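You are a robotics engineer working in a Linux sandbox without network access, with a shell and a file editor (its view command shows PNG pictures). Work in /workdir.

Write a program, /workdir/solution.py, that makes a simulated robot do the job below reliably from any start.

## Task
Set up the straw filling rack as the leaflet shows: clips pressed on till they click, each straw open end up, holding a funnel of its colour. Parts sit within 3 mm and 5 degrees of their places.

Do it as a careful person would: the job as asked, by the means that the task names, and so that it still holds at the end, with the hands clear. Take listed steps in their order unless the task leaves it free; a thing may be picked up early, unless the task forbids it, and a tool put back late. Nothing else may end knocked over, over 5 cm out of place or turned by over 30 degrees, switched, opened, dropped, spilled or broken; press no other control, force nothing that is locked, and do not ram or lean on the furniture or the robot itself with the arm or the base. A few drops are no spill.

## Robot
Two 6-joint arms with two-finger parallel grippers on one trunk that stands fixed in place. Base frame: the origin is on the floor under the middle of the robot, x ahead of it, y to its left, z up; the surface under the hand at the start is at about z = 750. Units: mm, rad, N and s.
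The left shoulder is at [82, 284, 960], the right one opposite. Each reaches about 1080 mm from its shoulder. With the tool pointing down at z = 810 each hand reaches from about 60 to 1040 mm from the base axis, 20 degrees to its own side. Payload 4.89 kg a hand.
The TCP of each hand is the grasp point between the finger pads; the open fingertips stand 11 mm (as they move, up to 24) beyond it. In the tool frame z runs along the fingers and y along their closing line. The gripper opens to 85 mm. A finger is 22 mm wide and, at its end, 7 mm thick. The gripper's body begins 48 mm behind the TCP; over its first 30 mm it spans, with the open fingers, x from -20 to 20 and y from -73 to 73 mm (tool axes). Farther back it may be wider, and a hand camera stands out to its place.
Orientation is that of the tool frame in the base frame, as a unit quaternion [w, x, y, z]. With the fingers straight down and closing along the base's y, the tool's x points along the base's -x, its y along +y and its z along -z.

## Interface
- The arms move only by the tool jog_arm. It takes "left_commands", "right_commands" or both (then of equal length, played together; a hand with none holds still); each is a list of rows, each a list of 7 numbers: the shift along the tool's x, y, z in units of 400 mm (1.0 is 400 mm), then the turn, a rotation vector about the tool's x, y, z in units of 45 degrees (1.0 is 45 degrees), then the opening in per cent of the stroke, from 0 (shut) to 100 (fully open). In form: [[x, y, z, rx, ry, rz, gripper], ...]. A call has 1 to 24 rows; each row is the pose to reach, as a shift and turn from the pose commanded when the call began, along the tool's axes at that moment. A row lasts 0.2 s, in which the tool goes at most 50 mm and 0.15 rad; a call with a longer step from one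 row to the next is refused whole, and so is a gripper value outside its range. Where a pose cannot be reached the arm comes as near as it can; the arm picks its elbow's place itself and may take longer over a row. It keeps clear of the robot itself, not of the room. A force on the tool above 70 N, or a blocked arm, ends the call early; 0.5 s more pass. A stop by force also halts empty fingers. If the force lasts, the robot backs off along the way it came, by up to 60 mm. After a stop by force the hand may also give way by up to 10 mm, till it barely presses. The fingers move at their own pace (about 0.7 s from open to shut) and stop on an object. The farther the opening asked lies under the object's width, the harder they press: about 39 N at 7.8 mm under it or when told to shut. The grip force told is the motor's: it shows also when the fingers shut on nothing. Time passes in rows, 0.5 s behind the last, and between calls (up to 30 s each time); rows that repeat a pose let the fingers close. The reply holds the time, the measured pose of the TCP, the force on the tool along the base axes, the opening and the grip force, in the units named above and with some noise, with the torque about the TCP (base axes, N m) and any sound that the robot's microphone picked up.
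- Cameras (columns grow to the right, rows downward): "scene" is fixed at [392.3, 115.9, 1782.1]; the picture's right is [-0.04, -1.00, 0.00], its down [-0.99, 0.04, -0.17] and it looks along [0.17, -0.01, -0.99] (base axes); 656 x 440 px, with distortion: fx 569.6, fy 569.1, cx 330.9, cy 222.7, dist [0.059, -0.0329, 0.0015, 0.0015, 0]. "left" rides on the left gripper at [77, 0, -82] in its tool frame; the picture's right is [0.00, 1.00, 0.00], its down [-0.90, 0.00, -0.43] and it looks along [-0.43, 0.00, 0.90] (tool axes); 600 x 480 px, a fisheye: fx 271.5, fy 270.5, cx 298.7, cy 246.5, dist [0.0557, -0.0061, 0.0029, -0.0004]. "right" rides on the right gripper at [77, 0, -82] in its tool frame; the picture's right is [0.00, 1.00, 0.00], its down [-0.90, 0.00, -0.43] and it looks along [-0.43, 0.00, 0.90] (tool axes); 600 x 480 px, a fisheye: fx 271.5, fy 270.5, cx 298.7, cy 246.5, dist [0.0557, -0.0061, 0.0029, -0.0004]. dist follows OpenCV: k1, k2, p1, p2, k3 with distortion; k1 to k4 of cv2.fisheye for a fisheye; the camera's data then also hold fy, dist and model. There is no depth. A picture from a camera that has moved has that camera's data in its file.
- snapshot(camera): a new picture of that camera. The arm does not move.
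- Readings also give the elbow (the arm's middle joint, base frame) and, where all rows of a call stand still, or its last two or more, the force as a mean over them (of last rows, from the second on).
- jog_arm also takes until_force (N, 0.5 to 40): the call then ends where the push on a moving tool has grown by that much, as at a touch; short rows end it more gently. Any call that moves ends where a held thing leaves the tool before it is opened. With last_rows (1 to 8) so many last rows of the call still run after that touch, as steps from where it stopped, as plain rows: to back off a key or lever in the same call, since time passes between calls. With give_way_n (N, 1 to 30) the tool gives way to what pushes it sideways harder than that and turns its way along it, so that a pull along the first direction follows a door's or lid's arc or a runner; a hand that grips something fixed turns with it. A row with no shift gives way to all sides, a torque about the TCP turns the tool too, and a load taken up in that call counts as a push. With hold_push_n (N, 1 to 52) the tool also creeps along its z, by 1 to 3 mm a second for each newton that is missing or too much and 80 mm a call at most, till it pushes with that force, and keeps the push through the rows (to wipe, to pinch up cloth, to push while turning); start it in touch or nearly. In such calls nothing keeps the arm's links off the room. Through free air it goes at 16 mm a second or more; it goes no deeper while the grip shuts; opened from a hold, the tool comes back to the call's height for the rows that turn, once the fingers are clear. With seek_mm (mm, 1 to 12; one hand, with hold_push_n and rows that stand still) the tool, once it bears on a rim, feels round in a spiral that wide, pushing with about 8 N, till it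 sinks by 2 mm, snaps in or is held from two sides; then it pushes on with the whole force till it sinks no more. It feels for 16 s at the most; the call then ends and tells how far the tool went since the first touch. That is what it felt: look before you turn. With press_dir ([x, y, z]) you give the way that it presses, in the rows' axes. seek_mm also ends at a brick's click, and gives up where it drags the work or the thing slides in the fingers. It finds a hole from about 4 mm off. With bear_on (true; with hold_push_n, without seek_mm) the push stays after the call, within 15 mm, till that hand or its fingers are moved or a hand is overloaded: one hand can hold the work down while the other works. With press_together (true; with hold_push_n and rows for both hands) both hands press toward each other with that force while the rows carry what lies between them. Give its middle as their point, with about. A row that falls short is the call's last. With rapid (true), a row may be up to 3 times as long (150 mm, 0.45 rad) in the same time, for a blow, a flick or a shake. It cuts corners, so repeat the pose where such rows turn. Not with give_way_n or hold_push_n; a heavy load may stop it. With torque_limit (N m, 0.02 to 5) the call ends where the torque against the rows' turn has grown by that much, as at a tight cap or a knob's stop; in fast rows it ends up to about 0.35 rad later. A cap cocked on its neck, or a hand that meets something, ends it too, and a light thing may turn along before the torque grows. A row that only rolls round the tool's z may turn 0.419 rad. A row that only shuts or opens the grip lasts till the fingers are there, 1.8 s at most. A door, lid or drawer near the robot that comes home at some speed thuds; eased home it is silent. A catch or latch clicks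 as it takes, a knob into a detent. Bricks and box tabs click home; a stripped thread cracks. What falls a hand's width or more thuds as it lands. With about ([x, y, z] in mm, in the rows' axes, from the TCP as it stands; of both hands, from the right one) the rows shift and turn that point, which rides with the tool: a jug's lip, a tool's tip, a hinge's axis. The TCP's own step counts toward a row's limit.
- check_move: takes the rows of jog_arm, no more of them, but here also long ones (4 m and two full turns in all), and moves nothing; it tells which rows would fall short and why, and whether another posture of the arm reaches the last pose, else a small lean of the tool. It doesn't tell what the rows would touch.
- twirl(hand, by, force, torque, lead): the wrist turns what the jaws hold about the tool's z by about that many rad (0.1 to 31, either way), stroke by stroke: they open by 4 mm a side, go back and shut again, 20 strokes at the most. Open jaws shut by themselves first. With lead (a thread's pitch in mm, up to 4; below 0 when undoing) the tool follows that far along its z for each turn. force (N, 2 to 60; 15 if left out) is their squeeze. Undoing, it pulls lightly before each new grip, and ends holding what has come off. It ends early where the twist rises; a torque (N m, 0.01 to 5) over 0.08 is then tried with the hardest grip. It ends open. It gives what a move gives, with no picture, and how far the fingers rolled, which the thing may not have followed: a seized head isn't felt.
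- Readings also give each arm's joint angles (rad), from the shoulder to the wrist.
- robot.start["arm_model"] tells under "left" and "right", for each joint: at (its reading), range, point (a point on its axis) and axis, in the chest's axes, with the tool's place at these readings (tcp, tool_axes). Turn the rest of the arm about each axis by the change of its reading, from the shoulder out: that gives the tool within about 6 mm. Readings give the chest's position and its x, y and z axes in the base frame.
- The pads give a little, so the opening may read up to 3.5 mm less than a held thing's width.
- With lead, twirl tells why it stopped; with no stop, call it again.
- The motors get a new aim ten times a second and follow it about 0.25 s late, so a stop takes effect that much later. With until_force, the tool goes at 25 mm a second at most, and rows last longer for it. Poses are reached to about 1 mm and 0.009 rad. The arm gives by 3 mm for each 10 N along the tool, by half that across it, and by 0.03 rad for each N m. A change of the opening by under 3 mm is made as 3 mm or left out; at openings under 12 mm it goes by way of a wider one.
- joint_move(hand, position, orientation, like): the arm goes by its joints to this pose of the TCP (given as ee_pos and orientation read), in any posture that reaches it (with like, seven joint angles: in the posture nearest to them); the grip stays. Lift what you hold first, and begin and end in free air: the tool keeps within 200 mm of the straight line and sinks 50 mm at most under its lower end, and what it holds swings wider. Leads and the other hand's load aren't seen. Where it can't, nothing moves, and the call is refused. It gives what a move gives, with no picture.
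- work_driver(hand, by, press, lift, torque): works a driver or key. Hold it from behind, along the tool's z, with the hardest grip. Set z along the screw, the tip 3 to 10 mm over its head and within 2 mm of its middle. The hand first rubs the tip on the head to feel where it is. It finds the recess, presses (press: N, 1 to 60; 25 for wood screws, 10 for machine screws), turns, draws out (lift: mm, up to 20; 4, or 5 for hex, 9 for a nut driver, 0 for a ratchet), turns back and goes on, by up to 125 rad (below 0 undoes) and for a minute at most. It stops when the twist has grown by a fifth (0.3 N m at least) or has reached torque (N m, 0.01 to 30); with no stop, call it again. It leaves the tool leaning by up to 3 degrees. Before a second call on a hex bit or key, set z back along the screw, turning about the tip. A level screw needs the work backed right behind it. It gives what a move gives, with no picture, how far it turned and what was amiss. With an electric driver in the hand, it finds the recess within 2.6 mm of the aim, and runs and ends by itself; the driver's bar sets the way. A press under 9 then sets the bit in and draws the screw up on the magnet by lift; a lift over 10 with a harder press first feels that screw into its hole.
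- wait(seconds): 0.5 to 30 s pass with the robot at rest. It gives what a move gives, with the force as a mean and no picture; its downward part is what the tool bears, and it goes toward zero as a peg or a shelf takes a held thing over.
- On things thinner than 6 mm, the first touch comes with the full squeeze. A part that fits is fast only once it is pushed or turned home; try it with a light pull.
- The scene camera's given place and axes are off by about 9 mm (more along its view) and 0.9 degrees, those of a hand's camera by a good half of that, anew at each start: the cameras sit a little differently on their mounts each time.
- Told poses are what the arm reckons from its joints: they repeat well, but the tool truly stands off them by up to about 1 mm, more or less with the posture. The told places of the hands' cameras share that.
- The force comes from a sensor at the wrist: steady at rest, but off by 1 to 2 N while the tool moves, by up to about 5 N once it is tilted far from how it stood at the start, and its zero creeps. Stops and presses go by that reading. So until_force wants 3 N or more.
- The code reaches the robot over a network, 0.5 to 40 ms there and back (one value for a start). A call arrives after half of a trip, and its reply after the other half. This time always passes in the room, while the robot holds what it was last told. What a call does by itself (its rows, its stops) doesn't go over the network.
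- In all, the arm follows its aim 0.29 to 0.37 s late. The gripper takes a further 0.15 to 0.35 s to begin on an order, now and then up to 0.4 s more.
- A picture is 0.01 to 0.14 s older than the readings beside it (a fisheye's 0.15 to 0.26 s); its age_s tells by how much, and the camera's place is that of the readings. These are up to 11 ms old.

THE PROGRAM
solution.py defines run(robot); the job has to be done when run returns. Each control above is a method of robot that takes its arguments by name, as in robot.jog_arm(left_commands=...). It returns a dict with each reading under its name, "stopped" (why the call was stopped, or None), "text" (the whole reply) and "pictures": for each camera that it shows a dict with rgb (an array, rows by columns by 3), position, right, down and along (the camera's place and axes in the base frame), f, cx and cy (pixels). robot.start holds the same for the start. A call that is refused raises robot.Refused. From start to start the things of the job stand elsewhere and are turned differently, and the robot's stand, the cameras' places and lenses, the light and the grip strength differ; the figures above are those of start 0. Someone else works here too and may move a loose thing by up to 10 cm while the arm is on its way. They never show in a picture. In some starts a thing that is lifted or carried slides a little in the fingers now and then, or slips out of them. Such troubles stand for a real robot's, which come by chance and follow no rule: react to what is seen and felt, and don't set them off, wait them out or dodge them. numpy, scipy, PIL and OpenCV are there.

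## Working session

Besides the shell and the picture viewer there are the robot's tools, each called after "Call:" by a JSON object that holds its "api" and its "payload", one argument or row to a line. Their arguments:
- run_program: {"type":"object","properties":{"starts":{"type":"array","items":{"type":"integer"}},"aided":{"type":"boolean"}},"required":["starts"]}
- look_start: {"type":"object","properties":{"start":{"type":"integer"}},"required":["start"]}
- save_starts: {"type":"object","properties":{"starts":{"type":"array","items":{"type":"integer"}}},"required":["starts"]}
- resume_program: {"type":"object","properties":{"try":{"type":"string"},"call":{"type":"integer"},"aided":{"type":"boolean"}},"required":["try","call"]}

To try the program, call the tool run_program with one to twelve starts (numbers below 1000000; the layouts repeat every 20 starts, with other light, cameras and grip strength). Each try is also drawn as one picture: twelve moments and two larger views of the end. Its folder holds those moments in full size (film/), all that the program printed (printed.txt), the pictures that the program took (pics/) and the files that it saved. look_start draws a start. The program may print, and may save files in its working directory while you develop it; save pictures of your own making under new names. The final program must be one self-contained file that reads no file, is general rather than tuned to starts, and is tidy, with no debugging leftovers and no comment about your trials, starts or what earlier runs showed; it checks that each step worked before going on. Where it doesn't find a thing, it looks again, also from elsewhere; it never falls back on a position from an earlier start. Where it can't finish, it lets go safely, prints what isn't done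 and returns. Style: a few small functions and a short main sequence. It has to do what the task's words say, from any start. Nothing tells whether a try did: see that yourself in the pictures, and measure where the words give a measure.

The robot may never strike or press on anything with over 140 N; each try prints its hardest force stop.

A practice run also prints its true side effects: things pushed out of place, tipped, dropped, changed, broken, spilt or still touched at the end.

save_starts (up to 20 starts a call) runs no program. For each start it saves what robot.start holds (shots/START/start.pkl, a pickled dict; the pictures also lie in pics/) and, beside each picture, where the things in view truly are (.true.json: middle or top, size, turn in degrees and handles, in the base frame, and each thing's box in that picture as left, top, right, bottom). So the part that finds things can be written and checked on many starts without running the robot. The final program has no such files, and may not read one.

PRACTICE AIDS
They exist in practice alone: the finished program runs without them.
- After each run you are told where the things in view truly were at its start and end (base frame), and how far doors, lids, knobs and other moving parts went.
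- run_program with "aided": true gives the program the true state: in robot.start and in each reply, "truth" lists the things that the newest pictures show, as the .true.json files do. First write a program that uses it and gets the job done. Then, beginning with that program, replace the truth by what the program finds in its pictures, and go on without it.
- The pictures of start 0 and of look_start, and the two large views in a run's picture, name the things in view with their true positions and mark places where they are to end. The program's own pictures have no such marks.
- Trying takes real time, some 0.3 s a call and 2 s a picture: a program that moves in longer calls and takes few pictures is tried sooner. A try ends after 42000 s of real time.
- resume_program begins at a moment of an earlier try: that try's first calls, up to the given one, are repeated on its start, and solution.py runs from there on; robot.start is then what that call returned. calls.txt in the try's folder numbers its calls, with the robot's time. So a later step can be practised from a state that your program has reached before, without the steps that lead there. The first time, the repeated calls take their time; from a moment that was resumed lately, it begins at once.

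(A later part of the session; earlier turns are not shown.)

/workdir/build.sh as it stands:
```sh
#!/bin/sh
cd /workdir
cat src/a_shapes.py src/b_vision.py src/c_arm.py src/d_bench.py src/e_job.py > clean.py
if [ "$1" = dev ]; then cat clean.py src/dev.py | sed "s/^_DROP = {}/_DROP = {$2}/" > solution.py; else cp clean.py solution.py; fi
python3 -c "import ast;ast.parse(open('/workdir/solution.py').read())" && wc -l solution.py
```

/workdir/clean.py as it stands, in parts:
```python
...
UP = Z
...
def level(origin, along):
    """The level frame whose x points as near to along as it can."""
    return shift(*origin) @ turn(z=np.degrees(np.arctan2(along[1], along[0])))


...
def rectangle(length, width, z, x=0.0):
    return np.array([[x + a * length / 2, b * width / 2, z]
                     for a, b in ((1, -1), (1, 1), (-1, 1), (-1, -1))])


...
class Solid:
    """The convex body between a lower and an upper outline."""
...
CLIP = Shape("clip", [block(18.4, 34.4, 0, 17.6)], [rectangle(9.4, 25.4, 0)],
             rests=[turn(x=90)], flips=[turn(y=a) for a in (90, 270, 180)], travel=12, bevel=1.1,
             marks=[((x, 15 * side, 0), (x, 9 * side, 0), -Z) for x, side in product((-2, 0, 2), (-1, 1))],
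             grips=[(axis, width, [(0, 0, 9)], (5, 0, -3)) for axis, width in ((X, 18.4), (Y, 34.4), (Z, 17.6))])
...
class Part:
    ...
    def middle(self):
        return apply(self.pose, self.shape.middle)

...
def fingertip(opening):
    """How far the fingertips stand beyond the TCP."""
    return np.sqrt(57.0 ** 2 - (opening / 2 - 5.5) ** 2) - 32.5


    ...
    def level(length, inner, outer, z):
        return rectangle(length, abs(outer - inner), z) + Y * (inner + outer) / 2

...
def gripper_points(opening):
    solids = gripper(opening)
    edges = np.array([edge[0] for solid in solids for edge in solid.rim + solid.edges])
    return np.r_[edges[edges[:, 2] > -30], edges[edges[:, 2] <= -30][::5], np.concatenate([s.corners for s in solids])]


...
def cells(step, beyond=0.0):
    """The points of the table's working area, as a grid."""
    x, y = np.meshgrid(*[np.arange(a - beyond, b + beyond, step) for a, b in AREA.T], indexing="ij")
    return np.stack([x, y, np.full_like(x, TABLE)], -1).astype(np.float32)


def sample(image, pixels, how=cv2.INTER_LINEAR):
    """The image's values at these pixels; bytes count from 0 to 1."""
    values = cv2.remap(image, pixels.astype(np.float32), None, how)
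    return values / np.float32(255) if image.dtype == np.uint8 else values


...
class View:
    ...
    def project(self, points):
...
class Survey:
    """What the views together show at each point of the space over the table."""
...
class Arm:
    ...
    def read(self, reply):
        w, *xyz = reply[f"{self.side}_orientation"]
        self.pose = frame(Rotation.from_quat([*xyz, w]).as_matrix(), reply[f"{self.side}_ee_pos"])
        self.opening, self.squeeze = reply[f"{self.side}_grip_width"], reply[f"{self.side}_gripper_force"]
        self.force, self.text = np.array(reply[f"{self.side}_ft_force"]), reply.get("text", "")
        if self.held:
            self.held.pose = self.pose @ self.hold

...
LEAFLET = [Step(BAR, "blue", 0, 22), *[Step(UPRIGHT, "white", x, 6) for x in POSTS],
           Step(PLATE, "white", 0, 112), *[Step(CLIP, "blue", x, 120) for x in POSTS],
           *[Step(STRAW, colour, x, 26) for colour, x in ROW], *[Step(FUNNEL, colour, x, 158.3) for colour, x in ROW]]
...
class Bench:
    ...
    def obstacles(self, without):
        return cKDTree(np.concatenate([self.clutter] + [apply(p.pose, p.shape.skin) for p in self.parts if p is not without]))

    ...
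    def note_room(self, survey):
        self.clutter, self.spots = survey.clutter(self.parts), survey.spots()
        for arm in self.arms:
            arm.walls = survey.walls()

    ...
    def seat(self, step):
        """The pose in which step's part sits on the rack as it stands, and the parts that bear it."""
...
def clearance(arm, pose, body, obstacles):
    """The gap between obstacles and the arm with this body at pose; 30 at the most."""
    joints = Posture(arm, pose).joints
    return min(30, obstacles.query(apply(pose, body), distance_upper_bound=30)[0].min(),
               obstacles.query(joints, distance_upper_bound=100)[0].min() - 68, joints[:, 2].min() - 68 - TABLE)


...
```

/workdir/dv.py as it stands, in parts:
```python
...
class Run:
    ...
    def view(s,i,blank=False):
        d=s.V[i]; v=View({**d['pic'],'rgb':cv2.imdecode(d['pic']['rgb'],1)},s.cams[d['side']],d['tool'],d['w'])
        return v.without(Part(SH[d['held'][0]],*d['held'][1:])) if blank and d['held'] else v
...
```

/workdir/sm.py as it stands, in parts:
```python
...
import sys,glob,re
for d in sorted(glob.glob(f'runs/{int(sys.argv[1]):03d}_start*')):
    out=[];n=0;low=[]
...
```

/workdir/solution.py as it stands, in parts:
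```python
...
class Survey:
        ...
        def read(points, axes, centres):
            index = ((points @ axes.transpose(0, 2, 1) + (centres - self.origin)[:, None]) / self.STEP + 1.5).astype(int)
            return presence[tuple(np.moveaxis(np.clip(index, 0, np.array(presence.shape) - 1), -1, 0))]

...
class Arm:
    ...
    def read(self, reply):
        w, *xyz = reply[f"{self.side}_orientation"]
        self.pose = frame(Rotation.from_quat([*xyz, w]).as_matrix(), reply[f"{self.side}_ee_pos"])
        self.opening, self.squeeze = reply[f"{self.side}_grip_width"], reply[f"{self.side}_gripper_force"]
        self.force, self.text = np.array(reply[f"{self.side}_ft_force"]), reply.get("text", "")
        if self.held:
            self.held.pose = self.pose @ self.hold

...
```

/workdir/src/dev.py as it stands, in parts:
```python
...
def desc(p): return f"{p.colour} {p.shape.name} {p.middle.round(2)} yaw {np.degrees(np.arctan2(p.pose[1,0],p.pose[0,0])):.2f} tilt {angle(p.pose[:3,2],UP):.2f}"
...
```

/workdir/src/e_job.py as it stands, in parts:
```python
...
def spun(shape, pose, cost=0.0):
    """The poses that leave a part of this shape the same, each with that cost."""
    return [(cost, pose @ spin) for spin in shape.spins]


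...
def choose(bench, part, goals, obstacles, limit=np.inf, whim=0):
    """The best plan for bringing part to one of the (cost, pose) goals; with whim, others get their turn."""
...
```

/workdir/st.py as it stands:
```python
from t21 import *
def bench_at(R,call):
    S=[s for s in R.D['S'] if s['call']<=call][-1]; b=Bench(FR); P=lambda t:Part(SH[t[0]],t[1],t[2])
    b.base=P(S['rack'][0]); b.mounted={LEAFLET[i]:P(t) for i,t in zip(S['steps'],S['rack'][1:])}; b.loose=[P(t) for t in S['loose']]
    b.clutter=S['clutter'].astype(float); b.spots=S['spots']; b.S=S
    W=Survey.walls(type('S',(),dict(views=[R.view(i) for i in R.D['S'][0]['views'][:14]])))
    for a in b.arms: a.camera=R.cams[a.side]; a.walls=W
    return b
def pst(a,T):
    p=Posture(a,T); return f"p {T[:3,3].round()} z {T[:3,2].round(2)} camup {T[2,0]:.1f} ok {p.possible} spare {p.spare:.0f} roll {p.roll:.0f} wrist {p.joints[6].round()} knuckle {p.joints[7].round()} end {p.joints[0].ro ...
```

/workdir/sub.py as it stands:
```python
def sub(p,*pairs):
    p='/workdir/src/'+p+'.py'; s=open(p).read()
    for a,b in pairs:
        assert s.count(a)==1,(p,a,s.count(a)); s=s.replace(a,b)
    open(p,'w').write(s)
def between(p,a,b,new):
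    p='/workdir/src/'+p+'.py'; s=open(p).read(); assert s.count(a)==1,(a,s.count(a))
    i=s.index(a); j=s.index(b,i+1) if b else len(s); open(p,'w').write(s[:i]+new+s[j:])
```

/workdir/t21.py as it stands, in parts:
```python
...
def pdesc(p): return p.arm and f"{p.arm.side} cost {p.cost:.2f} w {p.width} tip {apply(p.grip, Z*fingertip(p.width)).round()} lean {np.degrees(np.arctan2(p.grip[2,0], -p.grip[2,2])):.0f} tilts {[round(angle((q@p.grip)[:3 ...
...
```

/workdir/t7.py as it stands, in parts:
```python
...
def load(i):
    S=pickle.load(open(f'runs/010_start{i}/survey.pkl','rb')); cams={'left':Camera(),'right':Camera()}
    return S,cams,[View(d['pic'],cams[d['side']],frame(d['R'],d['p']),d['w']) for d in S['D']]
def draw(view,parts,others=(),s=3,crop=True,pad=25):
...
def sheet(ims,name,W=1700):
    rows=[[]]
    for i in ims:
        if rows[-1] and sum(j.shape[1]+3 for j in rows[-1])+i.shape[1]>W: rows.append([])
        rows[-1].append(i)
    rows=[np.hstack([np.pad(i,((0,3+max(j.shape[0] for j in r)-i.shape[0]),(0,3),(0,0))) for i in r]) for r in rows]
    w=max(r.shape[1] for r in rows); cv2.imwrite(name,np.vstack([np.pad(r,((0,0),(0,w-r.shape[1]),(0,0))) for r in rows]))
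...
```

View /workdir/v/a.png

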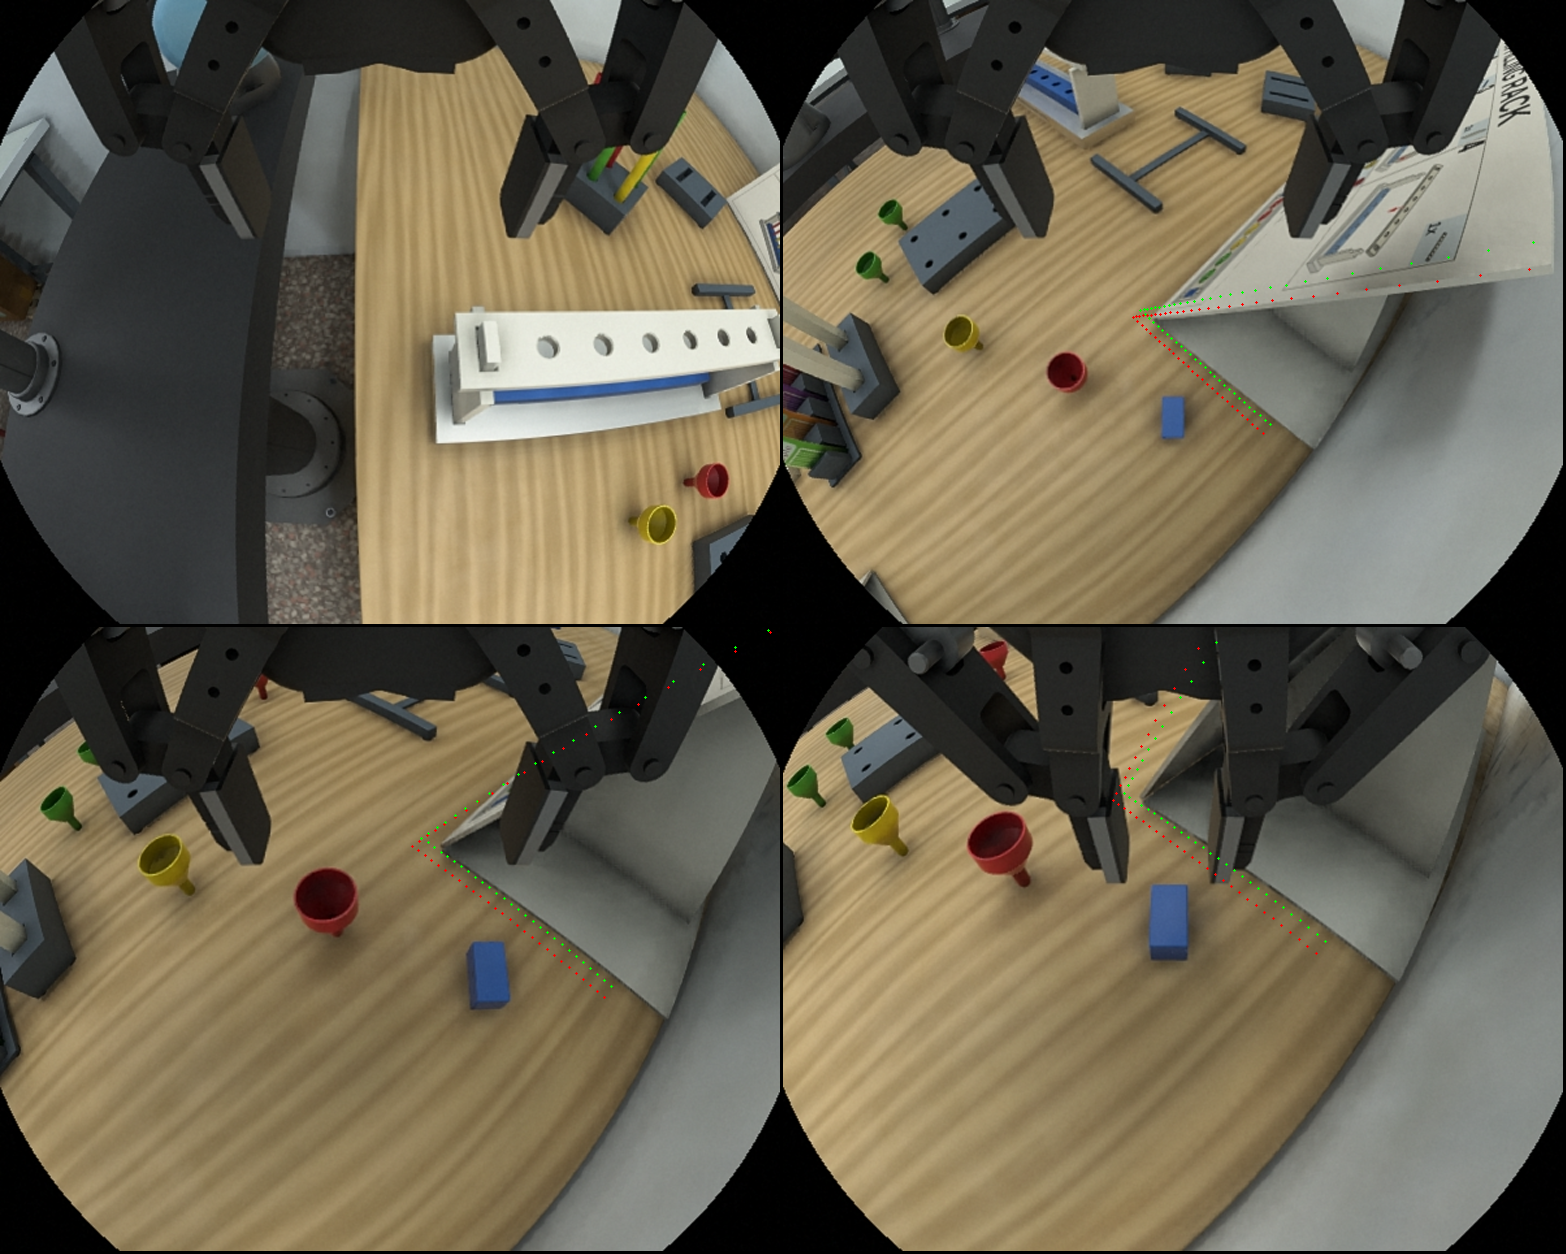

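```bash
cd /workdir && cat > t51.py <<'E'
from st import *
for n in sys.argv[1:]:
    R=Run(n)
    for S in R.D['S'][:2]:
        vs=[R.view(j) for j in S['views']]; g=cells(4.0)+np.float32(UP*2)
        wood=sum(sample(v.colours['wood'],v.project(g)) for v in vs); seen=sum(sample(v.clear,v.project(g)) for v in vs)
        free=wood>np.clip(.2*seen,.6,1.6); hidden=np.pad(ndimage.median_filter(~free,7),40,'edge')
        bd=ndimage.maximum_filter(ndimage.minimum_filter(hidden,61),61)[40:-40,40:-40]
        rows=[i for i in range(120,236) if bd[i,60:290].any()]; i0=rows[0]; out=[]
        for i in (i0+2,i0+15,i0+30):
            j=np.flatnonzero(bd[i,40:300])+40; j=j[:np.argmax(np.r_[np.diff(j),2]>1)+1]
            k=j[0]
            while not free[i,k-1]: k-=1
            l=j[-1]
            while l<338 and not free[i,l+1]: l+=1
            out.append(f"{j[0]*4-640}..{j[-1]*4-640} w{(j[-1]-j[0])*4} +{(j[0]-k)*4}/{(l-j[-1])*4}")
        print(n,'front',200+4*i0,*out,flush=True)
E
python3 t51.py 22_29 23_49 24_60 24_58 24_83 24_64 24_67 22_37 21_55
```

```text
Traceback (most recent call last):
  File "/workdir/t51.py", line 9, in <module>
    rows=[i for i in range(120,236) if bd[i,60:290].any()]; i0=rows[0]; out=[]
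                                       ~~^^^^^^^^^^
IndexError: index 235 is out of bounds for axis 0 with size 235
```

```bash
cd /workdir && sed -i 's/range(120,236)/range(120,235)/' t51.py && python3 t51.py 22_29 23_49 24_60 24_58 24_83 24_64 24_67 22_37 21_55
```

```text
22_29 front 840 -168..244 w412 +4/4 -168..244 w412 +4/4 -168..244 w412 +4/4
22_29 front 840 -168..244 w412 +4/4 -168..244 w412 +4/4 -168..244 w412 +4/4
23_49 front 840 -164..236 w400 +8/8 -164..236 w400 +8/8 -164..236 w400 +8/12
23_49 front 840 -168..240 w408 +4/4 -172..240 w412 +0/8 -172..240 w412 +0/8
24_60 front 796 -480..-464 w16 +160/4 -480..-464 w16 +124/4 -480..-464 w16 +160/4
24_60 front 796 -84..324 w408 +4/4 -480..-464 w16 +160/4 -480..-464 w16 +160/4
24_58 front 908 -216..196 w412 +4/0 -220..196 w416 +0/4 -220..200 w420 +0/0
24_58 front 908 -216..192 w408 +4/4 -220..196 w416 +0/0 -220..196 w416 +0/0
24_83 front 856 -332..80 w412 +4/0 -336..80 w416 +0/0 -336..80 w416 +0/0
24_83 front 852 -332..76 w408 +4/4 -336..80 w416 +0/0 -336..80 w416 +0/0
24_64 front 800 -480..-416 w64 +68/0 -480..-412 w68 +160/0 -480..-412 w68 +160/0
24_64 front 800 -72..344 w416 +0/4 -480..-412 w68 +160/0 -480..-412 w68 +160/0
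24_67 front 904 -480..-416 w64 +60/0 -480..-416 w64 +160/0 -480..-412 w68 +160/0
24_67 front 904 -480..-412 w68 +56/0 -480..-412 w68 +160/0 -480..-412 w68 +160/0
22_37 front 996 -164..248 w412 +0/4 -168..256 w424 +0/0 -168..268 w436 +0/0
22_37 front 996 -164..248 w412 +0/4 -164..260 w424 +0/0 -168..264 w432 +0/0
21_55 front 952 -64..348 w412 +4/4 -480..-460 w20 +160/0 -480..-460 w20 +160/0
21_55 front 952 -64..348 w412 +4/4 -480..-464 w16 +160/4 -480..-464 w16 +160/4
```

```bash
cd /workdir && cat > p3.py <<'E'
from sub import *
between('b_vision','        behind = ndimage.maximum_filter(~self.in_the_open, (7, 1))','        front, *_',
'''        heights = self.heights * (ndimage.distance_transform_edt(~taken) >= 3)
        boards = ndimage.distance_transform_edt(~ndimage.maximum_filter(self.in_the_open, (1, 11)), sampling=(9, 280))
        heights = np.where(ndimage.minimum_filter(self.in_the_open, (7, 3)), heights, np.clip(boards, np.minimum(heights, 30), 280))
''')
between('a_shapes','    def level(length, inner','        solids += [Solid(a, b)',
'''    def section(inner, outer, z, thick, thin):
        x, y, z = rectangle(1, abs(outer - inner), z).T
        return np.c_[x * np.where(y * (outer - inner) > 0, thin, thick), y + (inner + outer) / 2, z]

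    pad, tip = opening / 2, fingertip(opening)
    solids = []
    for s in (1, -1):
        levels = [section(s * 5, s * 66, -85, 42, 28), section(s * (pad + 1), s * (pad + 32), tip - 50, 42, 30),
                  section(s * (pad + 1), s * (pad + 27), tip - 40, 28, 28),
                  section(s * pad, s * (pad + 12), tip - 35, 22, 22), section(s * pad, s * (pad + 7), tip, 22, 22)]
''')
E
python3 p3.py; cat > t47.py <<'E'
from st import *
for n in sys.argv[1:]:
  R=Run(n)
  for S in R.D['S'][:2]:
    b=bench_at(R,S['call']); b.note_room(Survey([R.view(j) for j in S['views']]))
    for step in LEAFLET[:4]:
        if step not in b.mounted: b.mounted[step]=Part(step.shape,step.colour,b.seat(step)[0])
    part=max((p for p in b.loose if p.shape is CLIP),key=lambda p:p.middle[0]); ob=b.obstacles(part)
    p=choose(b,part,spun(CLIP,b.seat(LEAFLET[5])[0]),ob); print(n,desc(part),pdesc(p),p.arm and clearance(p.arm,p.start@p.grip,gripper_points(30),ob))
sheet([draw(R.view(i),[],s=1.3,crop=False) for i in (171,172)])
E
python3 t47.py 22_29 23_49
```

```text
22_29 blue clip [ 931.47 -220.    757.82] yaw -135.99 tilt 1.37 right cost 6.06 w 34.4 tip [0. 0. 9.] lean -12 tilts [11, 12] goal tilt 0 11.277725178661669
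22_29 blue clip [ 931.33 -219.99  758.2 ] yaw -137.25 tilt 2.29 right cost 4.90 w 34.4 tip [1. 0. 4.] lean -12 tilts [10, 12] goal tilt 0 19.727309873849606
23_49 blue clip [ 931.75 -220.38  759.16] yaw -136.08 tilt 2.54 right cost 5.66 w 18.4 tip [0. 0. 4.] lean 0 tilts [3, 0] goal tilt 0 3.1084171302578696
23_49 blue clip [ 932.14 -220.57  758.91] yaw -137.03 tilt 1.72 right cost 5.56 w 34.4 tip [0. 0. 9.] lean -12 tilts [10, 12] goal tilt 0 14.823943100880172
```

View /workdir/v/a.png

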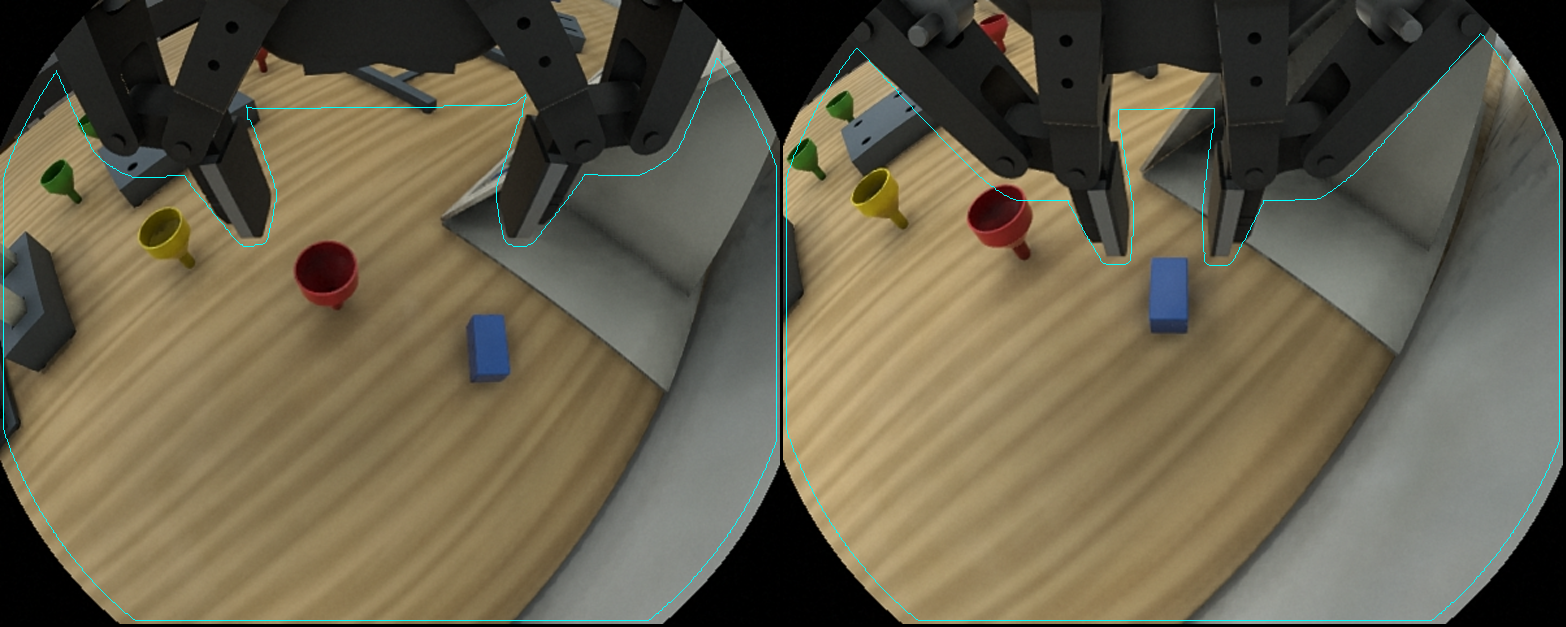

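```bash
cd /workdir && ./build.sh && python3 - <<'E'
import ast,re
s=open('solution.py').read(); t=ast.parse(s)
names=set()
for n in ast.walk(t):
    if isinstance(n,(ast.FunctionDef,ast.ClassDef)): names.add(n.name)
    if isinstance(n,ast.Name) and isinstance(n.ctx,ast.Store): names.add(n.id)
    if isinstance(n,ast.Attribute) and isinstance(n.ctx,ast.Store): names.add(n.attr)
    if isinstance(n,ast.alias): names.add(n.asname or n.name)
    if isinstance(n,ast.arg): names.add(n.arg)
loads={n.id for n in ast.walk(t) if isinstance(n,ast.Name) and isinstance(n.ctx,ast.Load)}|{n.attr for n in ast.walk(t) if isinstance(n,ast.Attribute) and isinstance(n.ctx,ast.Load)}
print('unused',names-loads)
al={n.attr for n in ast.walk(t) if isinstance(n,ast.Attribute) and isinstance(n.ctx,ast.Load)}
print('attrs',{n.attr for n in ast.walk(t) if isinstance(n,ast.Attribute) and isinstance(n.ctx,ast.Store)}-al)
print(max(map(len,s.splitlines())), sorted(((n.end_lineno-n.lineno,n.name) for n in ast.walk(t) if isinstance(n,ast.FunctionDef)))[-8:])
E
grep -n "#" solution.py | grep -v "# --"; sed -n '/^def way_back/,/^def choose/p;/^def pick/,/^def between/p' solution.py
```

```text
1432 solution.py
unused {'run', '__init__', '_', '__str__'}
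attrs {'force'}
132 [(19, 'follow'), (22, 'insert'), (25, 'fetch'), (25, 'pick'), (28, 'visible_edges'), (32, 'fit'), (35, 'find_edges'), (38, 'guesses')]
203:STRAW = Shape("straw", turned((12, 10), (12, 150)), [circle(10.4, 150)],          # over a white plug
377:        keep &= point[:, 2] > TABLE + 36                    # a tall part's foot sits in something
410:        ignored = np.where(glossy[:, None], unit(np.ones(3)), tint)[:, None]          # glare or shading
482:    if part.shape is STRAW:                                 # its sides match wherever its ends are
528:        backdrop = ndimage.maximum_filter(ndimage.minimum_filter(hidden, 61), (61, 65))          # hides a wide area
534:        if colour == "white":                               # walls and leaflet are white too
698:        extent = (np.r_[self.joints, apply(pose, [(55, 0, -100)])] @ np.c_[X, Y, -Y]).max(0)          # with the camera
1163:    heading = RANDOM.choice(np.arange(0, 360, 90 if sizes.max() > 100 else 5))          # a long part would swerve
1219:# Where to try when a part catches: mm along the pads and across them.
def way_back(arm, tool, body, obstacles):
    """The gap and the direction in which the hand leaves tool: along the fingers or, if that is tight, upward."""
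    ways = -tool[:3, 2], unit(UP - tool[2, 1] * tool[:3, 1])
    gaps = [min(clearance(arm, shift(*back * way + up * UP) @ tool, body, obstacles)
                for back, up in ((22, 0), (45, 0), (45, 30), (45, 70))) for way in ways]
    return max(zip(gaps, ways), key=lambda pair: min(pair[0], 10))


def best_pose(arm, options, grip, width, rise, obstacles, limit=np.inf, margin=3.0):
    """Of the (cost, pose) options for a part, the one where the hand has it easiest, if that costs less than limit."""
    tools = np.array([pose for _, pose in options]) @ grip
    tilts, body = np.arccos(np.clip(-tools[:, 2, 2], -1, 1)), gripper_points(round(width + FINGER_ROOM))
    costs = np.array([cost for cost, _ in options]) + tilts + tilts ** 2 + 3 * abs(tools[:, 2, 1])
    lowest = tools[:, 2, 3] + (tools[:, 2, :3] @ np.r_[body, gripper_points(round(width))].T).min(1)
    costs[(tilts > 1.55 - 0.05 * margin) | (lowest < TABLE + margin / 2)] = np.inf
    best = np.inf, None
    for i in np.argsort(costs):
        if costs[i] >= min(best[0], limit):
            break
        postures = [Posture(arm, pose) for pose in (tools[i], shift(z=rise) @ tools[i], tools[i] @ shift(z=-45))]
        cost = costs[i] + abs(postures[0].roll) / 500 + ramp(postures[1].spare, 200, 0) ** 2 / 2
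        if all(posture.possible for posture in postures) and cost < min(best[0], limit):
            lifted = [shift(z=up) @ tools[i] for up in range(0, rise if options[i][1][2, 2] > 0.9 else 1, 30)]
            gap = min(way_back(arm, tools[i], body, obstacles)[0], *(clearance(arm, pose, body, obstacles) for pose in lifted))
            cost += 3 * ramp(gap, 20, 2) ** 2
            if gap > margin and cost < min(best[0], limit):
                best = cost, options[i][1]
    return best


def choose(bench, part, goals, obstacles, limit=np.inf, whim=0):
def pick(bench, part, plan):
    """Measures the part from close by, grips it and lifts it."""
    arm, part.pose = plan.arm, plan.start
    views = bench.study(arm, part.pose @ plan.grip, [apply(part.pose @ plan.grip, 15 * Z)])
    if measure(part, views, bench.parts) < 0.4:
        raise Mishap(f"the {part} is not where it was")
    arm.set_opening(plan.width + FINGER_ROOM)
    _, back = way_back(arm, part.pose @ plan.grip, arm.body(), bench.obstacles(part))
    bench.travel(arm, arm.within_reach(shift(*45 * back) @ part.pose @ plan.grip))
    views.append(arm.look())
    measure(part, views, bench.parts)
    in_sight = len(visible_edges(part, views[-1], bench.parts)[0]) > 30
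    if in_sight and fit(part, views[-1:], (0.2, 0.2, 0.05, 0.01, 0.01, 0.2), bench.parts) < 0.35:
        raise Mishap(f"the {part} has been moved")
    tool = part.pose @ plan.grip
    arm.move(shift(*28 * back) @ tool)
    if all(arm.creep(arm.line(arm.aim, tool, 2.5)) and norm(arm.pose[:3, 3] - tool[:3, 3]) > 3 for _ in range(2)):
        raise Mishap(f"the fingers met something on the way to the {part}")
    arm.set_opening(plan.width - (2.5 if part.shape.round else 8))
    if arm.squeeze < 9:
        arm.set_opening(arm.asked - 3.2)
    if arm.squeeze < 4 or abs(arm.opening - plan.width) > 4.5:
        raise Mishap(f"the fingers missed the {part}")
    arm.held = part
    arm.hold = arm.gripped = between_pads(inv(arm.pose) @ part.pose, plan.grip)
    arm.move(*[shift(*move) @ arm.aim for move in bench.way_out(part)], step=8)


def between_pads(hold, grip):
```

```bash
cd /workdir && python3 - <<'E'
from sub import *
sub('c_arm',('''        self.force, self.text = np.array(reply[f"{self.side}_ft_force"]), reply.get("text", "")
''','''        self.text = reply.get("text", "")
'''))
E
./build.sh && rm -rf src_026 && cp -r src src_026 && df -h /workdir | tail -1
```

```text
1432 solution.py
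/dev/vda        252G  8.4G   73G  11% /
```

Call:
{"api": "run_program", "payload": {
  "starts": [100,101,102,103,109]
}}

```text
start 100: the program ran to its end; ended at 1705 s after 776 calls; force stops 0; side effects: none; picture: runs/026_start100/film.png
truly, at the start (base frame, mm): filling rack base middle [550.0, 127.0, 767.0], turned -88.0 degrees; well bar middle [644.0, 106.0, 773.0], turned -87.0 degrees; guide plate middle [735.0, 97.0, 768.0], turned -83.0 degrees; white upright middle [697.0, 368.0, 820.0], turned -127.0 degrees; white upright middle [667.0, 328.0, 820.0], turned -127.0 degrees; red straw middle [539.0, 357.0, 832.0], turned -90.0 degrees; red funnel middle [425.0, 122.0, 772.0], turned -91.0 degrees; red straw middle [494.0, 397.0, 832.0], turned -90.0 degrees; red funnel middle [668.0, -103.0, 772.0], turned -171.0 degrees; yellow straw middle [495.0, 317.0, 832.0], turned -90.0 degrees; yellow funnel middle [831.0, -201.0, 772.0], turned -17.0 degrees; yellow straw middle [538.0, 397.0, 832.0], turned -90.0 degrees; yellow funnel middle [739.0, -105.0, 772.0], turned -55.0 degrees; green straw middle [495.0, 357.0, 832.0], turned -90.0 degrees; green funnel middle [711.0, -170.0, 772.0], turned 50.0 degrees; green straw middle [539.0, 317.0, 832.0], turned -90.0 degrees
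truly, at the end (base frame, mm): filling rack base middle [550.0, 127.0, 767.0], turned -88.0 degrees; well bar middle [549.0, 126.0, 781.0], turned -88.0 degrees; guide plate middle [550.0, 127.0, 866.0], turned -88.0 degrees; white upright middle [546.0, 259.0, 819.0], turned 92.0 degrees; white upright middle [554.0, -5.0, 819.0], turned 92.0 degrees; red straw middle [546.0, 221.0, 851.0], turned 129.0 degrees; red funnel middle [547.0, 221.0, 930.0], turned -111.0 degrees; red straw middle [548.0, 183.0, 851.0], turned 103.0 degrees; red funnel middle [548.0, 184.0, 930.0], turned 134.0 degrees; yellow straw middle [550.0, 107.0, 851.0], turned 163.0 degrees; yellow funnel middle [550.0, 107.0, 930.0], turned 69.0 degrees; yellow straw middle [549.0, 145.0, 851.0], turned -171.0 degrees; yellow funnel middle [549.0, 145.0, 930.0], turned 23.0 degrees; green straw middle [553.0, 31.0, 851.0], turned 97.0 degrees; green funnel middle [552.0, 70.0, 930.0], turned 133.0 degrees; green straw middle [551.0, 69.0, 851.0], turned -171.0 degrees
The rack is set up.

start 101: the program ran to its end; ended at 1685 s after 786 calls; force stops 0; side effects: none; picture: runs/026_start101/film.png
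truly, at the start (base frame, mm): filling rack base middle [596.0, 103.0, 767.0], turned 107.0 degrees; well bar middle [760.0, 128.0, 773.0], turned -88.0 degrees; guide plate middle [837.0, 130.0, 768.0], turned -88.0 degrees; white upright middle [801.0, 385.0, 820.0], turned -94.0 degrees; white upright middle [798.0, 335.0, 820.0], turned -94.0 degrees; red straw middle [592.0, 382.0, 832.0], turned -61.0 degrees; red funnel middle [853.0, -190.0, 772.0], turned 170.0 degrees; red straw middle [534.0, 396.0, 832.0], turned -61.0 degrees; red funnel middle [441.0, -92.0, 772.0], turned 141.0 degrees; yellow straw middle [573.0, 326.0, 832.0], turned -61.0 degrees; yellow funnel middle [533.0, -267.0, 772.0], turned -51.0 degrees; yellow straw middle [572.0, 417.0, 832.0], turned -61.0 degrees; yellow funnel middle [489.0, -180.0, 772.0], turned 89.0 degrees; green straw middle [553.0, 361.0, 832.0], turned -61.0 degrees; green funnel middle [846.0, -65.0, 772.0], turned -22.0 degrees; green straw middle [611.0, 347.0, 832.0], turned -61.0 degrees
truly, at the end (base frame, mm): filling rack base middle [596.0, 103.0, 767.0], turned 107.0 degrees; well bar middle [596.0, 103.0, 781.0], turned 107.0 degrees; guide plate middle [597.0, 103.0, 866.0], turned -73.0 degrees; white upright middle [635.0, -23.0, 819.0], turned 107.0 degrees; white upright middle [558.0, 230.0, 819.0], turned 107.0 degrees; red straw middle [580.0, 158.0, 851.0], turned -165.0 degrees; red funnel middle [580.0, 158.0, 930.0], turned -96.0 degrees; red straw middle [569.0, 193.0, 851.0], turned -106.0 degrees; red funnel middle [569.0, 194.0, 930.0], turned 137.0 degrees; yellow straw middle [602.0, 85.0, 851.0], turned -153.0 degrees; yellow funnel middle [602.0, 84.0, 930.0], turned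 60.0 degrees; yellow straw middle [591.0, 121.0, 851.0], turned 177.0 degrees; yellow funnel middle [590.0, 121.0, 930.0], turned 59.0 degrees; green straw middle [624.0, 12.0, 851.0], turned -140.0 degrees; green funnel middle [614.0, 47.0, 930.0], turned 70.0 degrees; green straw middle [613.0, 48.0, 851.0], turned -134.0 degrees
The rack is set up.

start 102: the program ran to its end; ended at 1747 s after 787 calls; force stops 0; side effects: none; picture: runs/026_start102/film.png
truly, at the start (base frame, mm): filling rack base middle [701.0, 96.0, 767.0], turned -91.0 degrees; well bar middle [801.0, 122.0, 773.0], turned -99.0 degrees; guide plate middle [878.0, 110.0, 768.0], turned -99.0 degrees; white upright middle [843.0, 376.0, 820.0], turned -108.0 degrees; white upright middle [828.0, 329.0, 820.0], turned -108.0 degrees; red straw middle [651.0, 359.0, 832.0], turned -72.0 degrees; red funnel middle [794.0, -103.0, 772.0], turned 84.0 degrees; red straw middle [597.0, 383.0, 832.0], turned -72.0 degrees; red funnel middle [591.0, -2.0, 772.0], turned 32.0 degrees; yellow straw middle [622.0, 307.0, 832.0], turned -72.0 degrees; yellow funnel middle [848.0, -174.0, 772.0], turned 47.0 degrees; yellow straw middle [639.0, 397.0, 832.0], turned -72.0 degrees; yellow funnel middle [889.0, -300.0, 772.0], turned 143.0 degrees; green straw middle [609.0, 345.0, 832.0], turned -72.0 degrees; green funnel middle [490.0, -69.0, 772.0], turned 36.0 degrees; green straw middle [664.0, 321.0, 832.0], turned -72.0 degrees
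truly, at the end (base frame, mm): filling rack base middle [701.0, 96.0, 767.0], turned -91.0 degrees; well bar middle [702.0, 95.0, 781.0], turned 89.0 degrees; guide plate middle [702.0, 95.0, 866.0], turned 89.0 degrees; white upright middle [704.0, 227.0, 819.0], turned 89.0 degrees; white upright middle [700.0, -37.0, 819.0], turned 89.0 degrees; red straw middle [703.0, 151.0, 851.0], turned -144.0 degrees; red funnel middle [702.0, 151.0, 930.0], turned 153.0 degrees; red straw middle [703.0, 190.0, 851.0], turned 177.0 degrees; red funnel middle [703.0, 189.0, 930.0], turned -8.0 degrees; yellow straw middle [702.0, 76.0, 851.0], turned -149.0 degrees; yellow funnel middle [702.0, 113.0, 930.0], turned 129.0 degrees; yellow straw middle [702.0, 114.0, 851.0], turned 132.0 degrees; yellow funnel middle [702.0, 76.0, 930.0], turned 111.0 degrees; green straw middle [701.0, 38.0, 851.0], turned -145.0 degrees; green funnel middle [701.0, 0.0, 930.0], turned 100.0 degrees; green straw middle [701.0, 0.0, 851.0], turned 157.0 degrees
The rack is set up.

start 103: the program ran to its end; ended at 1687 s after 745 calls; force stops 0; side effects: none; picture: runs/026_start103/film.png
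truly, at the start (base frame, mm): filling rack base middle [616.0, -29.0, 767.0], turned -91.0 degrees; well bar middle [715.0, -17.0, 773.0], turned -88.0 degrees; guide plate middle [793.0, -15.0, 768.0], turned -88.0 degrees; white upright middle [772.0, 275.0, 820.0], turned -115.0 degrees; white upright middle [751.0, 229.0, 820.0], turned -115.0 degrees; red straw middle [625.0, 236.0, 832.0], turned -56.0 degrees; red funnel middle [753.0, -282.0, 772.0], turned 37.0 degrees; red straw middle [566.0, 244.0, 832.0], turned -56.0 degrees; red funnel middle [737.0, -413.0, 772.0], turned -135.0 degrees; yellow straw middle [611.0, 178.0, 832.0], turned -56.0 degrees; yellow funnel middle [773.0, -209.0, 772.0], turned 73.0 degrees; yellow straw middle [602.0, 269.0, 832.0], turned -56.0 degrees; yellow funnel middle [686.0, -312.0, 772.0], turned -157.0 degrees; green straw middle [588.0, 211.0, 832.0], turned -56.0 degrees; green funnel middle [500.0, -251.0, 772.0], turned 138.0 degrees; green straw middle [647.0, 203.0, 832.0], turned -56.0 degrees
truly, at the end (base frame, mm): filling rack base middle [616.0, -29.0, 767.0], turned -91.0 degrees; well bar middle [615.0, -29.0, 781.0], turned -91.0 degrees; guide plate middle [616.0, -29.0, 866.0], turned -91.0 degrees; white upright middle [618.0, 103.0, 819.0], turned 89.0 degrees; white upright middle [614.0, -161.0, 819.0], turned -91.0 degrees; red straw middle [617.0, 28.0, 851.0], turned -169.0 degrees; red funnel middle [618.0, 66.0, 930.0], turned 86.0 degrees; red straw middle [617.0, 66.0, 851.0], turned 128.0 degrees; red funnel middle [617.0, 28.0, 930.0], turned -14.0 degrees; yellow straw middle [616.0, -48.0, 851.0], turned -105.0 degrees; yellow funnel middle [616.0, -49.0, 930.0], turned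 157.0 degrees; yellow straw middle [616.0, -10.0, 851.0], turned -125.0 degrees; yellow funnel middle [617.0, -10.0, 930.0], turned -66.0 degrees; green straw middle [614.0, -124.0, 851.0], turned -80.0 degrees; green funnel middle [616.0, -86.0, 930.0], turned -140.0 degrees; green straw middle [615.0, -86.0, 851.0], turned -136.0 degrees
The rack is set up.

start 109: the program ran to its end; ended at 1830 s after 836 calls; force stops 0; side effects: none; picture: runs/026_start109/film.png
truly, at the start (base frame, mm): filling rack base middle [462.0, -5.0, 767.0], turned -2.0 degrees; well bar middle [663.0, 12.0, 773.0], turned -92.0 degrees; guide plate middle [741.0, 9.0, 768.0], turned -92.0 degrees; white upright middle [723.0, 271.0, 820.0], turned -59.0 degrees; white upright middle [749.0, 228.0, 820.0], turned -59.0 degrees; red straw middle [555.0, 250.0, 832.0], turned -52.0 degrees; red funnel middle [848.0, -257.0, 772.0], turned -44.0 degrees; red straw middle [496.0, 255.0, 832.0], turned -52.0 degrees; red funnel middle [560.0, -119.0, 772.0], turned 72.0 degrees; yellow straw middle [545.0, 192.0, 832.0], turned -52.0 degrees; yellow funnel middle [487.0, -138.0, 772.0], turned -177.0 degrees; yellow straw middle [531.0, 282.0, 832.0], turned -52.0 degrees; yellow funnel middle [747.0, -309.0, 772.0], turned -136.0 degrees; green straw middle [521.0, 223.0, 832.0], turned -52.0 degrees; green funnel middle [513.0, -308.0, 772.0], turned -76.0 degrees; green straw middle [580.0, 219.0, 832.0], turned -52.0 degrees
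truly, at the end (base frame, mm): filling rack base middle [462.0, -5.0, 767.0], turned -2.0 degrees; well bar middle [462.0, -5.0, 781.0], turned -2.0 degrees; guide plate middle [462.0, -5.0, 866.0], turned -2.0 degrees; white upright middle [594.0, -10.0, 819.0], turned -2.0 degrees; white upright middle [330.0, 1.0, 819.0], turned -2.0 degrees; red straw middle [405.0, -2.0, 851.0], turned -105.0 degrees; red funnel middle [405.0, -3.0, 930.0], turned -56.0 degrees; red straw middle [367.0, -1.0, 851.0], turned -90.0 degrees; red funnel middle [368.0, -1.0, 930.0], turned 80.0 degrees; yellow straw middle [443.0, -4.0, 851.0], turned -15.0 degrees; yellow funnel middle [443.0, -5.0, 930.0], turned -141.0 degrees; yellow straw middle [481.0, -6.0, 851.0], turned -113.0 degrees; yellow funnel middle [481.0, -6.0, 930.0], turned -133.0 degrees; green straw middle [557.0, -9.0, 851.0], turned -72.0 degrees; green funnel middle [520.0, -7.0, 930.0], turned -80.0 degrees; green straw middle [519.0, -7.0, 851.0], turned -65.0 degrees
the fingers missed the blue clip
The rack is set up.
```

```bash
cd /workdir; ls runs/026_start100 runs/026_start100/film; ls runs/026_start100/pics | tail -8; grep -l "truly" runs/026_start100/* 2>/dev/null; cat runs/026_start109/printed.txt
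```

```text
runs/026_start100:
calls.txt
film
film.png
pics
printed.txt
solution.py

runs/026_start100/film:
00_0s.png
01_46s.png
02_98s.png
03_209s.png
04_291s.png
05_405s.png
06_571s.png
07_789s.png
08_1081s.png
09_1280s.png
10_1499s.png
11_1705s.png
823_right.json
823_right.png
825_right.json
825_right.png
827_right.json
827_right.png
829_right.json
829_right.png
the fingers missed the blue clip
The rack is set up.
```

View /workdir/runs/026_start109/film.png

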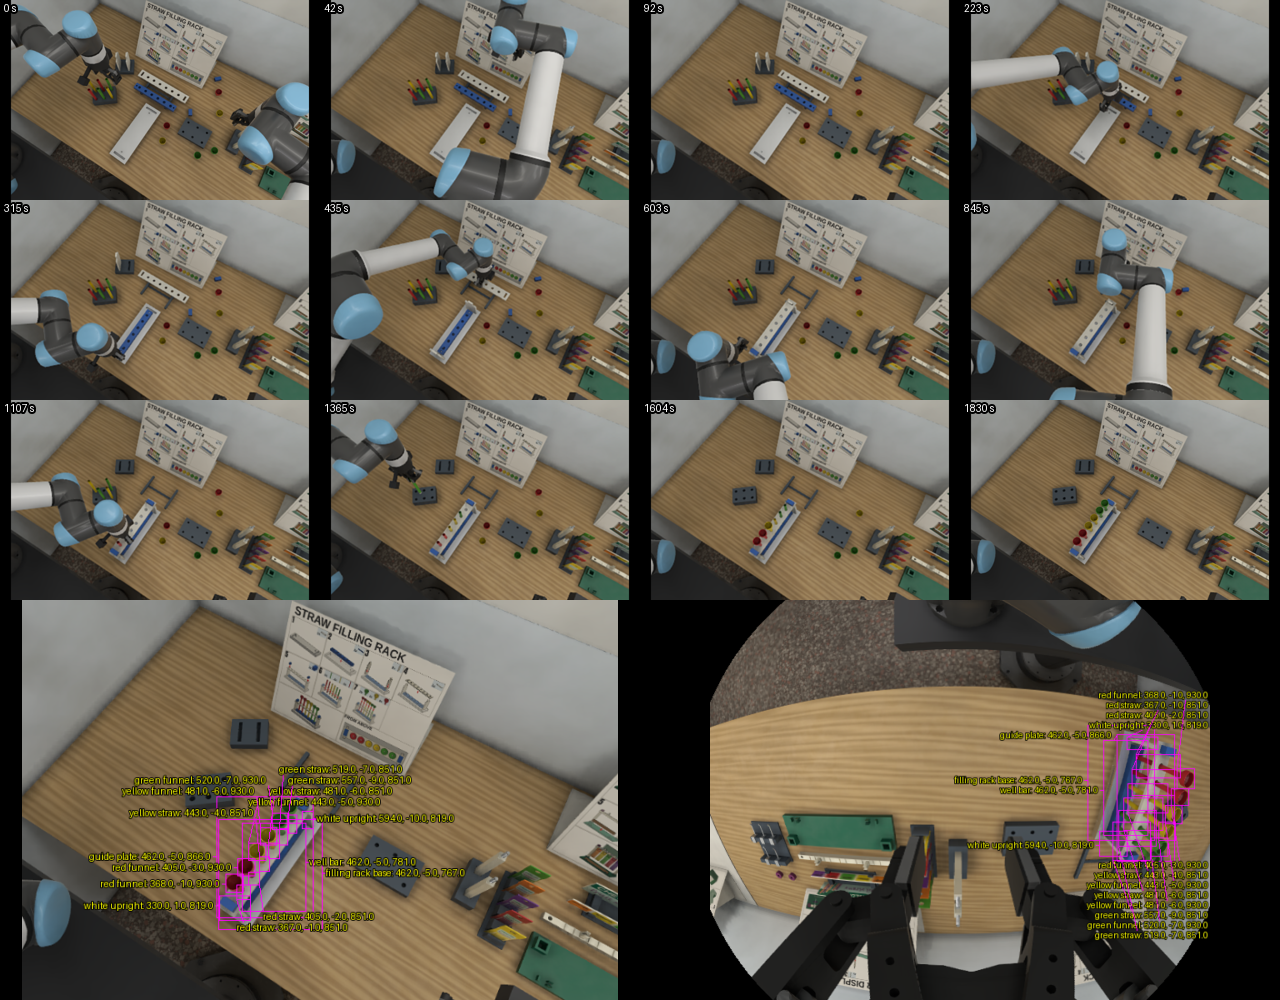

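```bash
cd /workdir && cat > ends.py <<'E'
import sys,glob,cv2,numpy as np
rows=[]
for d in sorted(glob.glob(f'runs/{int(sys.argv[1]):03d}_start*')):
    f=cv2.imread(sorted(glob.glob(d+'/film/*.png'))[-1]); f=cv2.resize(f,(int(f.shape[1]*300/f.shape[0]),300),interpolation=cv2.INTER_AREA)
    P=sorted(glob.glob(d+'/pics/*.png'),key=lambda p:int(p.split('/')[-1].split('_')[0]))
    ims=[f]+[cv2.imread(P[i])[::-1,::-1][100:400,40:560] for i in (-12,-1)]
    r=np.ascontiguousarray(np.hstack(ims)); cv2.putText(r,d[-3:],(5,25),0,.8,(0,0,255),2); rows.append(r)
cv2.imwrite('v/a.png',np.vstack(rows))
E
python3 ends.py 26; python3 - <<'E'
import glob,json,cv2,numpy as np
P=sorted(glob.glob('/workdir/runs/026_start109/pics/*.json'),key=lambda p:int(p.split('/')[-1].split('_')[0]))
sel=[i for i,p in enumerate(P) if (lambda q:q[0]>880 and q[1]<-150 and q[2]<1000)(json.load(open(p))['position'])]
print([(P[i].split('/')[-1],np.round(json.load(open(P[i]))['position']).tolist()) for i in sel])
i=[j for j in sel if j+1 not in sel][0]
print([(P[j].split('/')[-1],np.round(json.load(open(P[j]))['position']).tolist()) for j in range(i,i+6)])
cv2.imwrite('/workdir/v/b.png',np.hstack([cv2.imread(P[j][:-4]+'png')[::-1,::-1] for j in (i,i+2,i+4)]))
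E
```

```text
[('311_right.json', [902.0, -344.0, 926.0]), ('315_right.json', [906.0, -390.0, 926.0]), ('398_right.json', [903.0, -405.0, 927.0]), ('402_right.json', [905.0, -456.0, 927.0]), ('408_right.json', [894.0, -179.0, 966.0]), ('423_right.json', [906.0, -203.0, 942.0])]
[('311_right.json', [902.0, -344.0, 926.0]), ('313_right.json', [811.0, -175.0, 1056.0]), ('315_right.json', [906.0, -390.0, 926.0]), ('317_right.json', [753.0, -114.0, 926.0]), ('319_right.json', [810.0, -259.0, 926.0]), ('321_right.json', [841.0, -148.0, 1096.0])]
```

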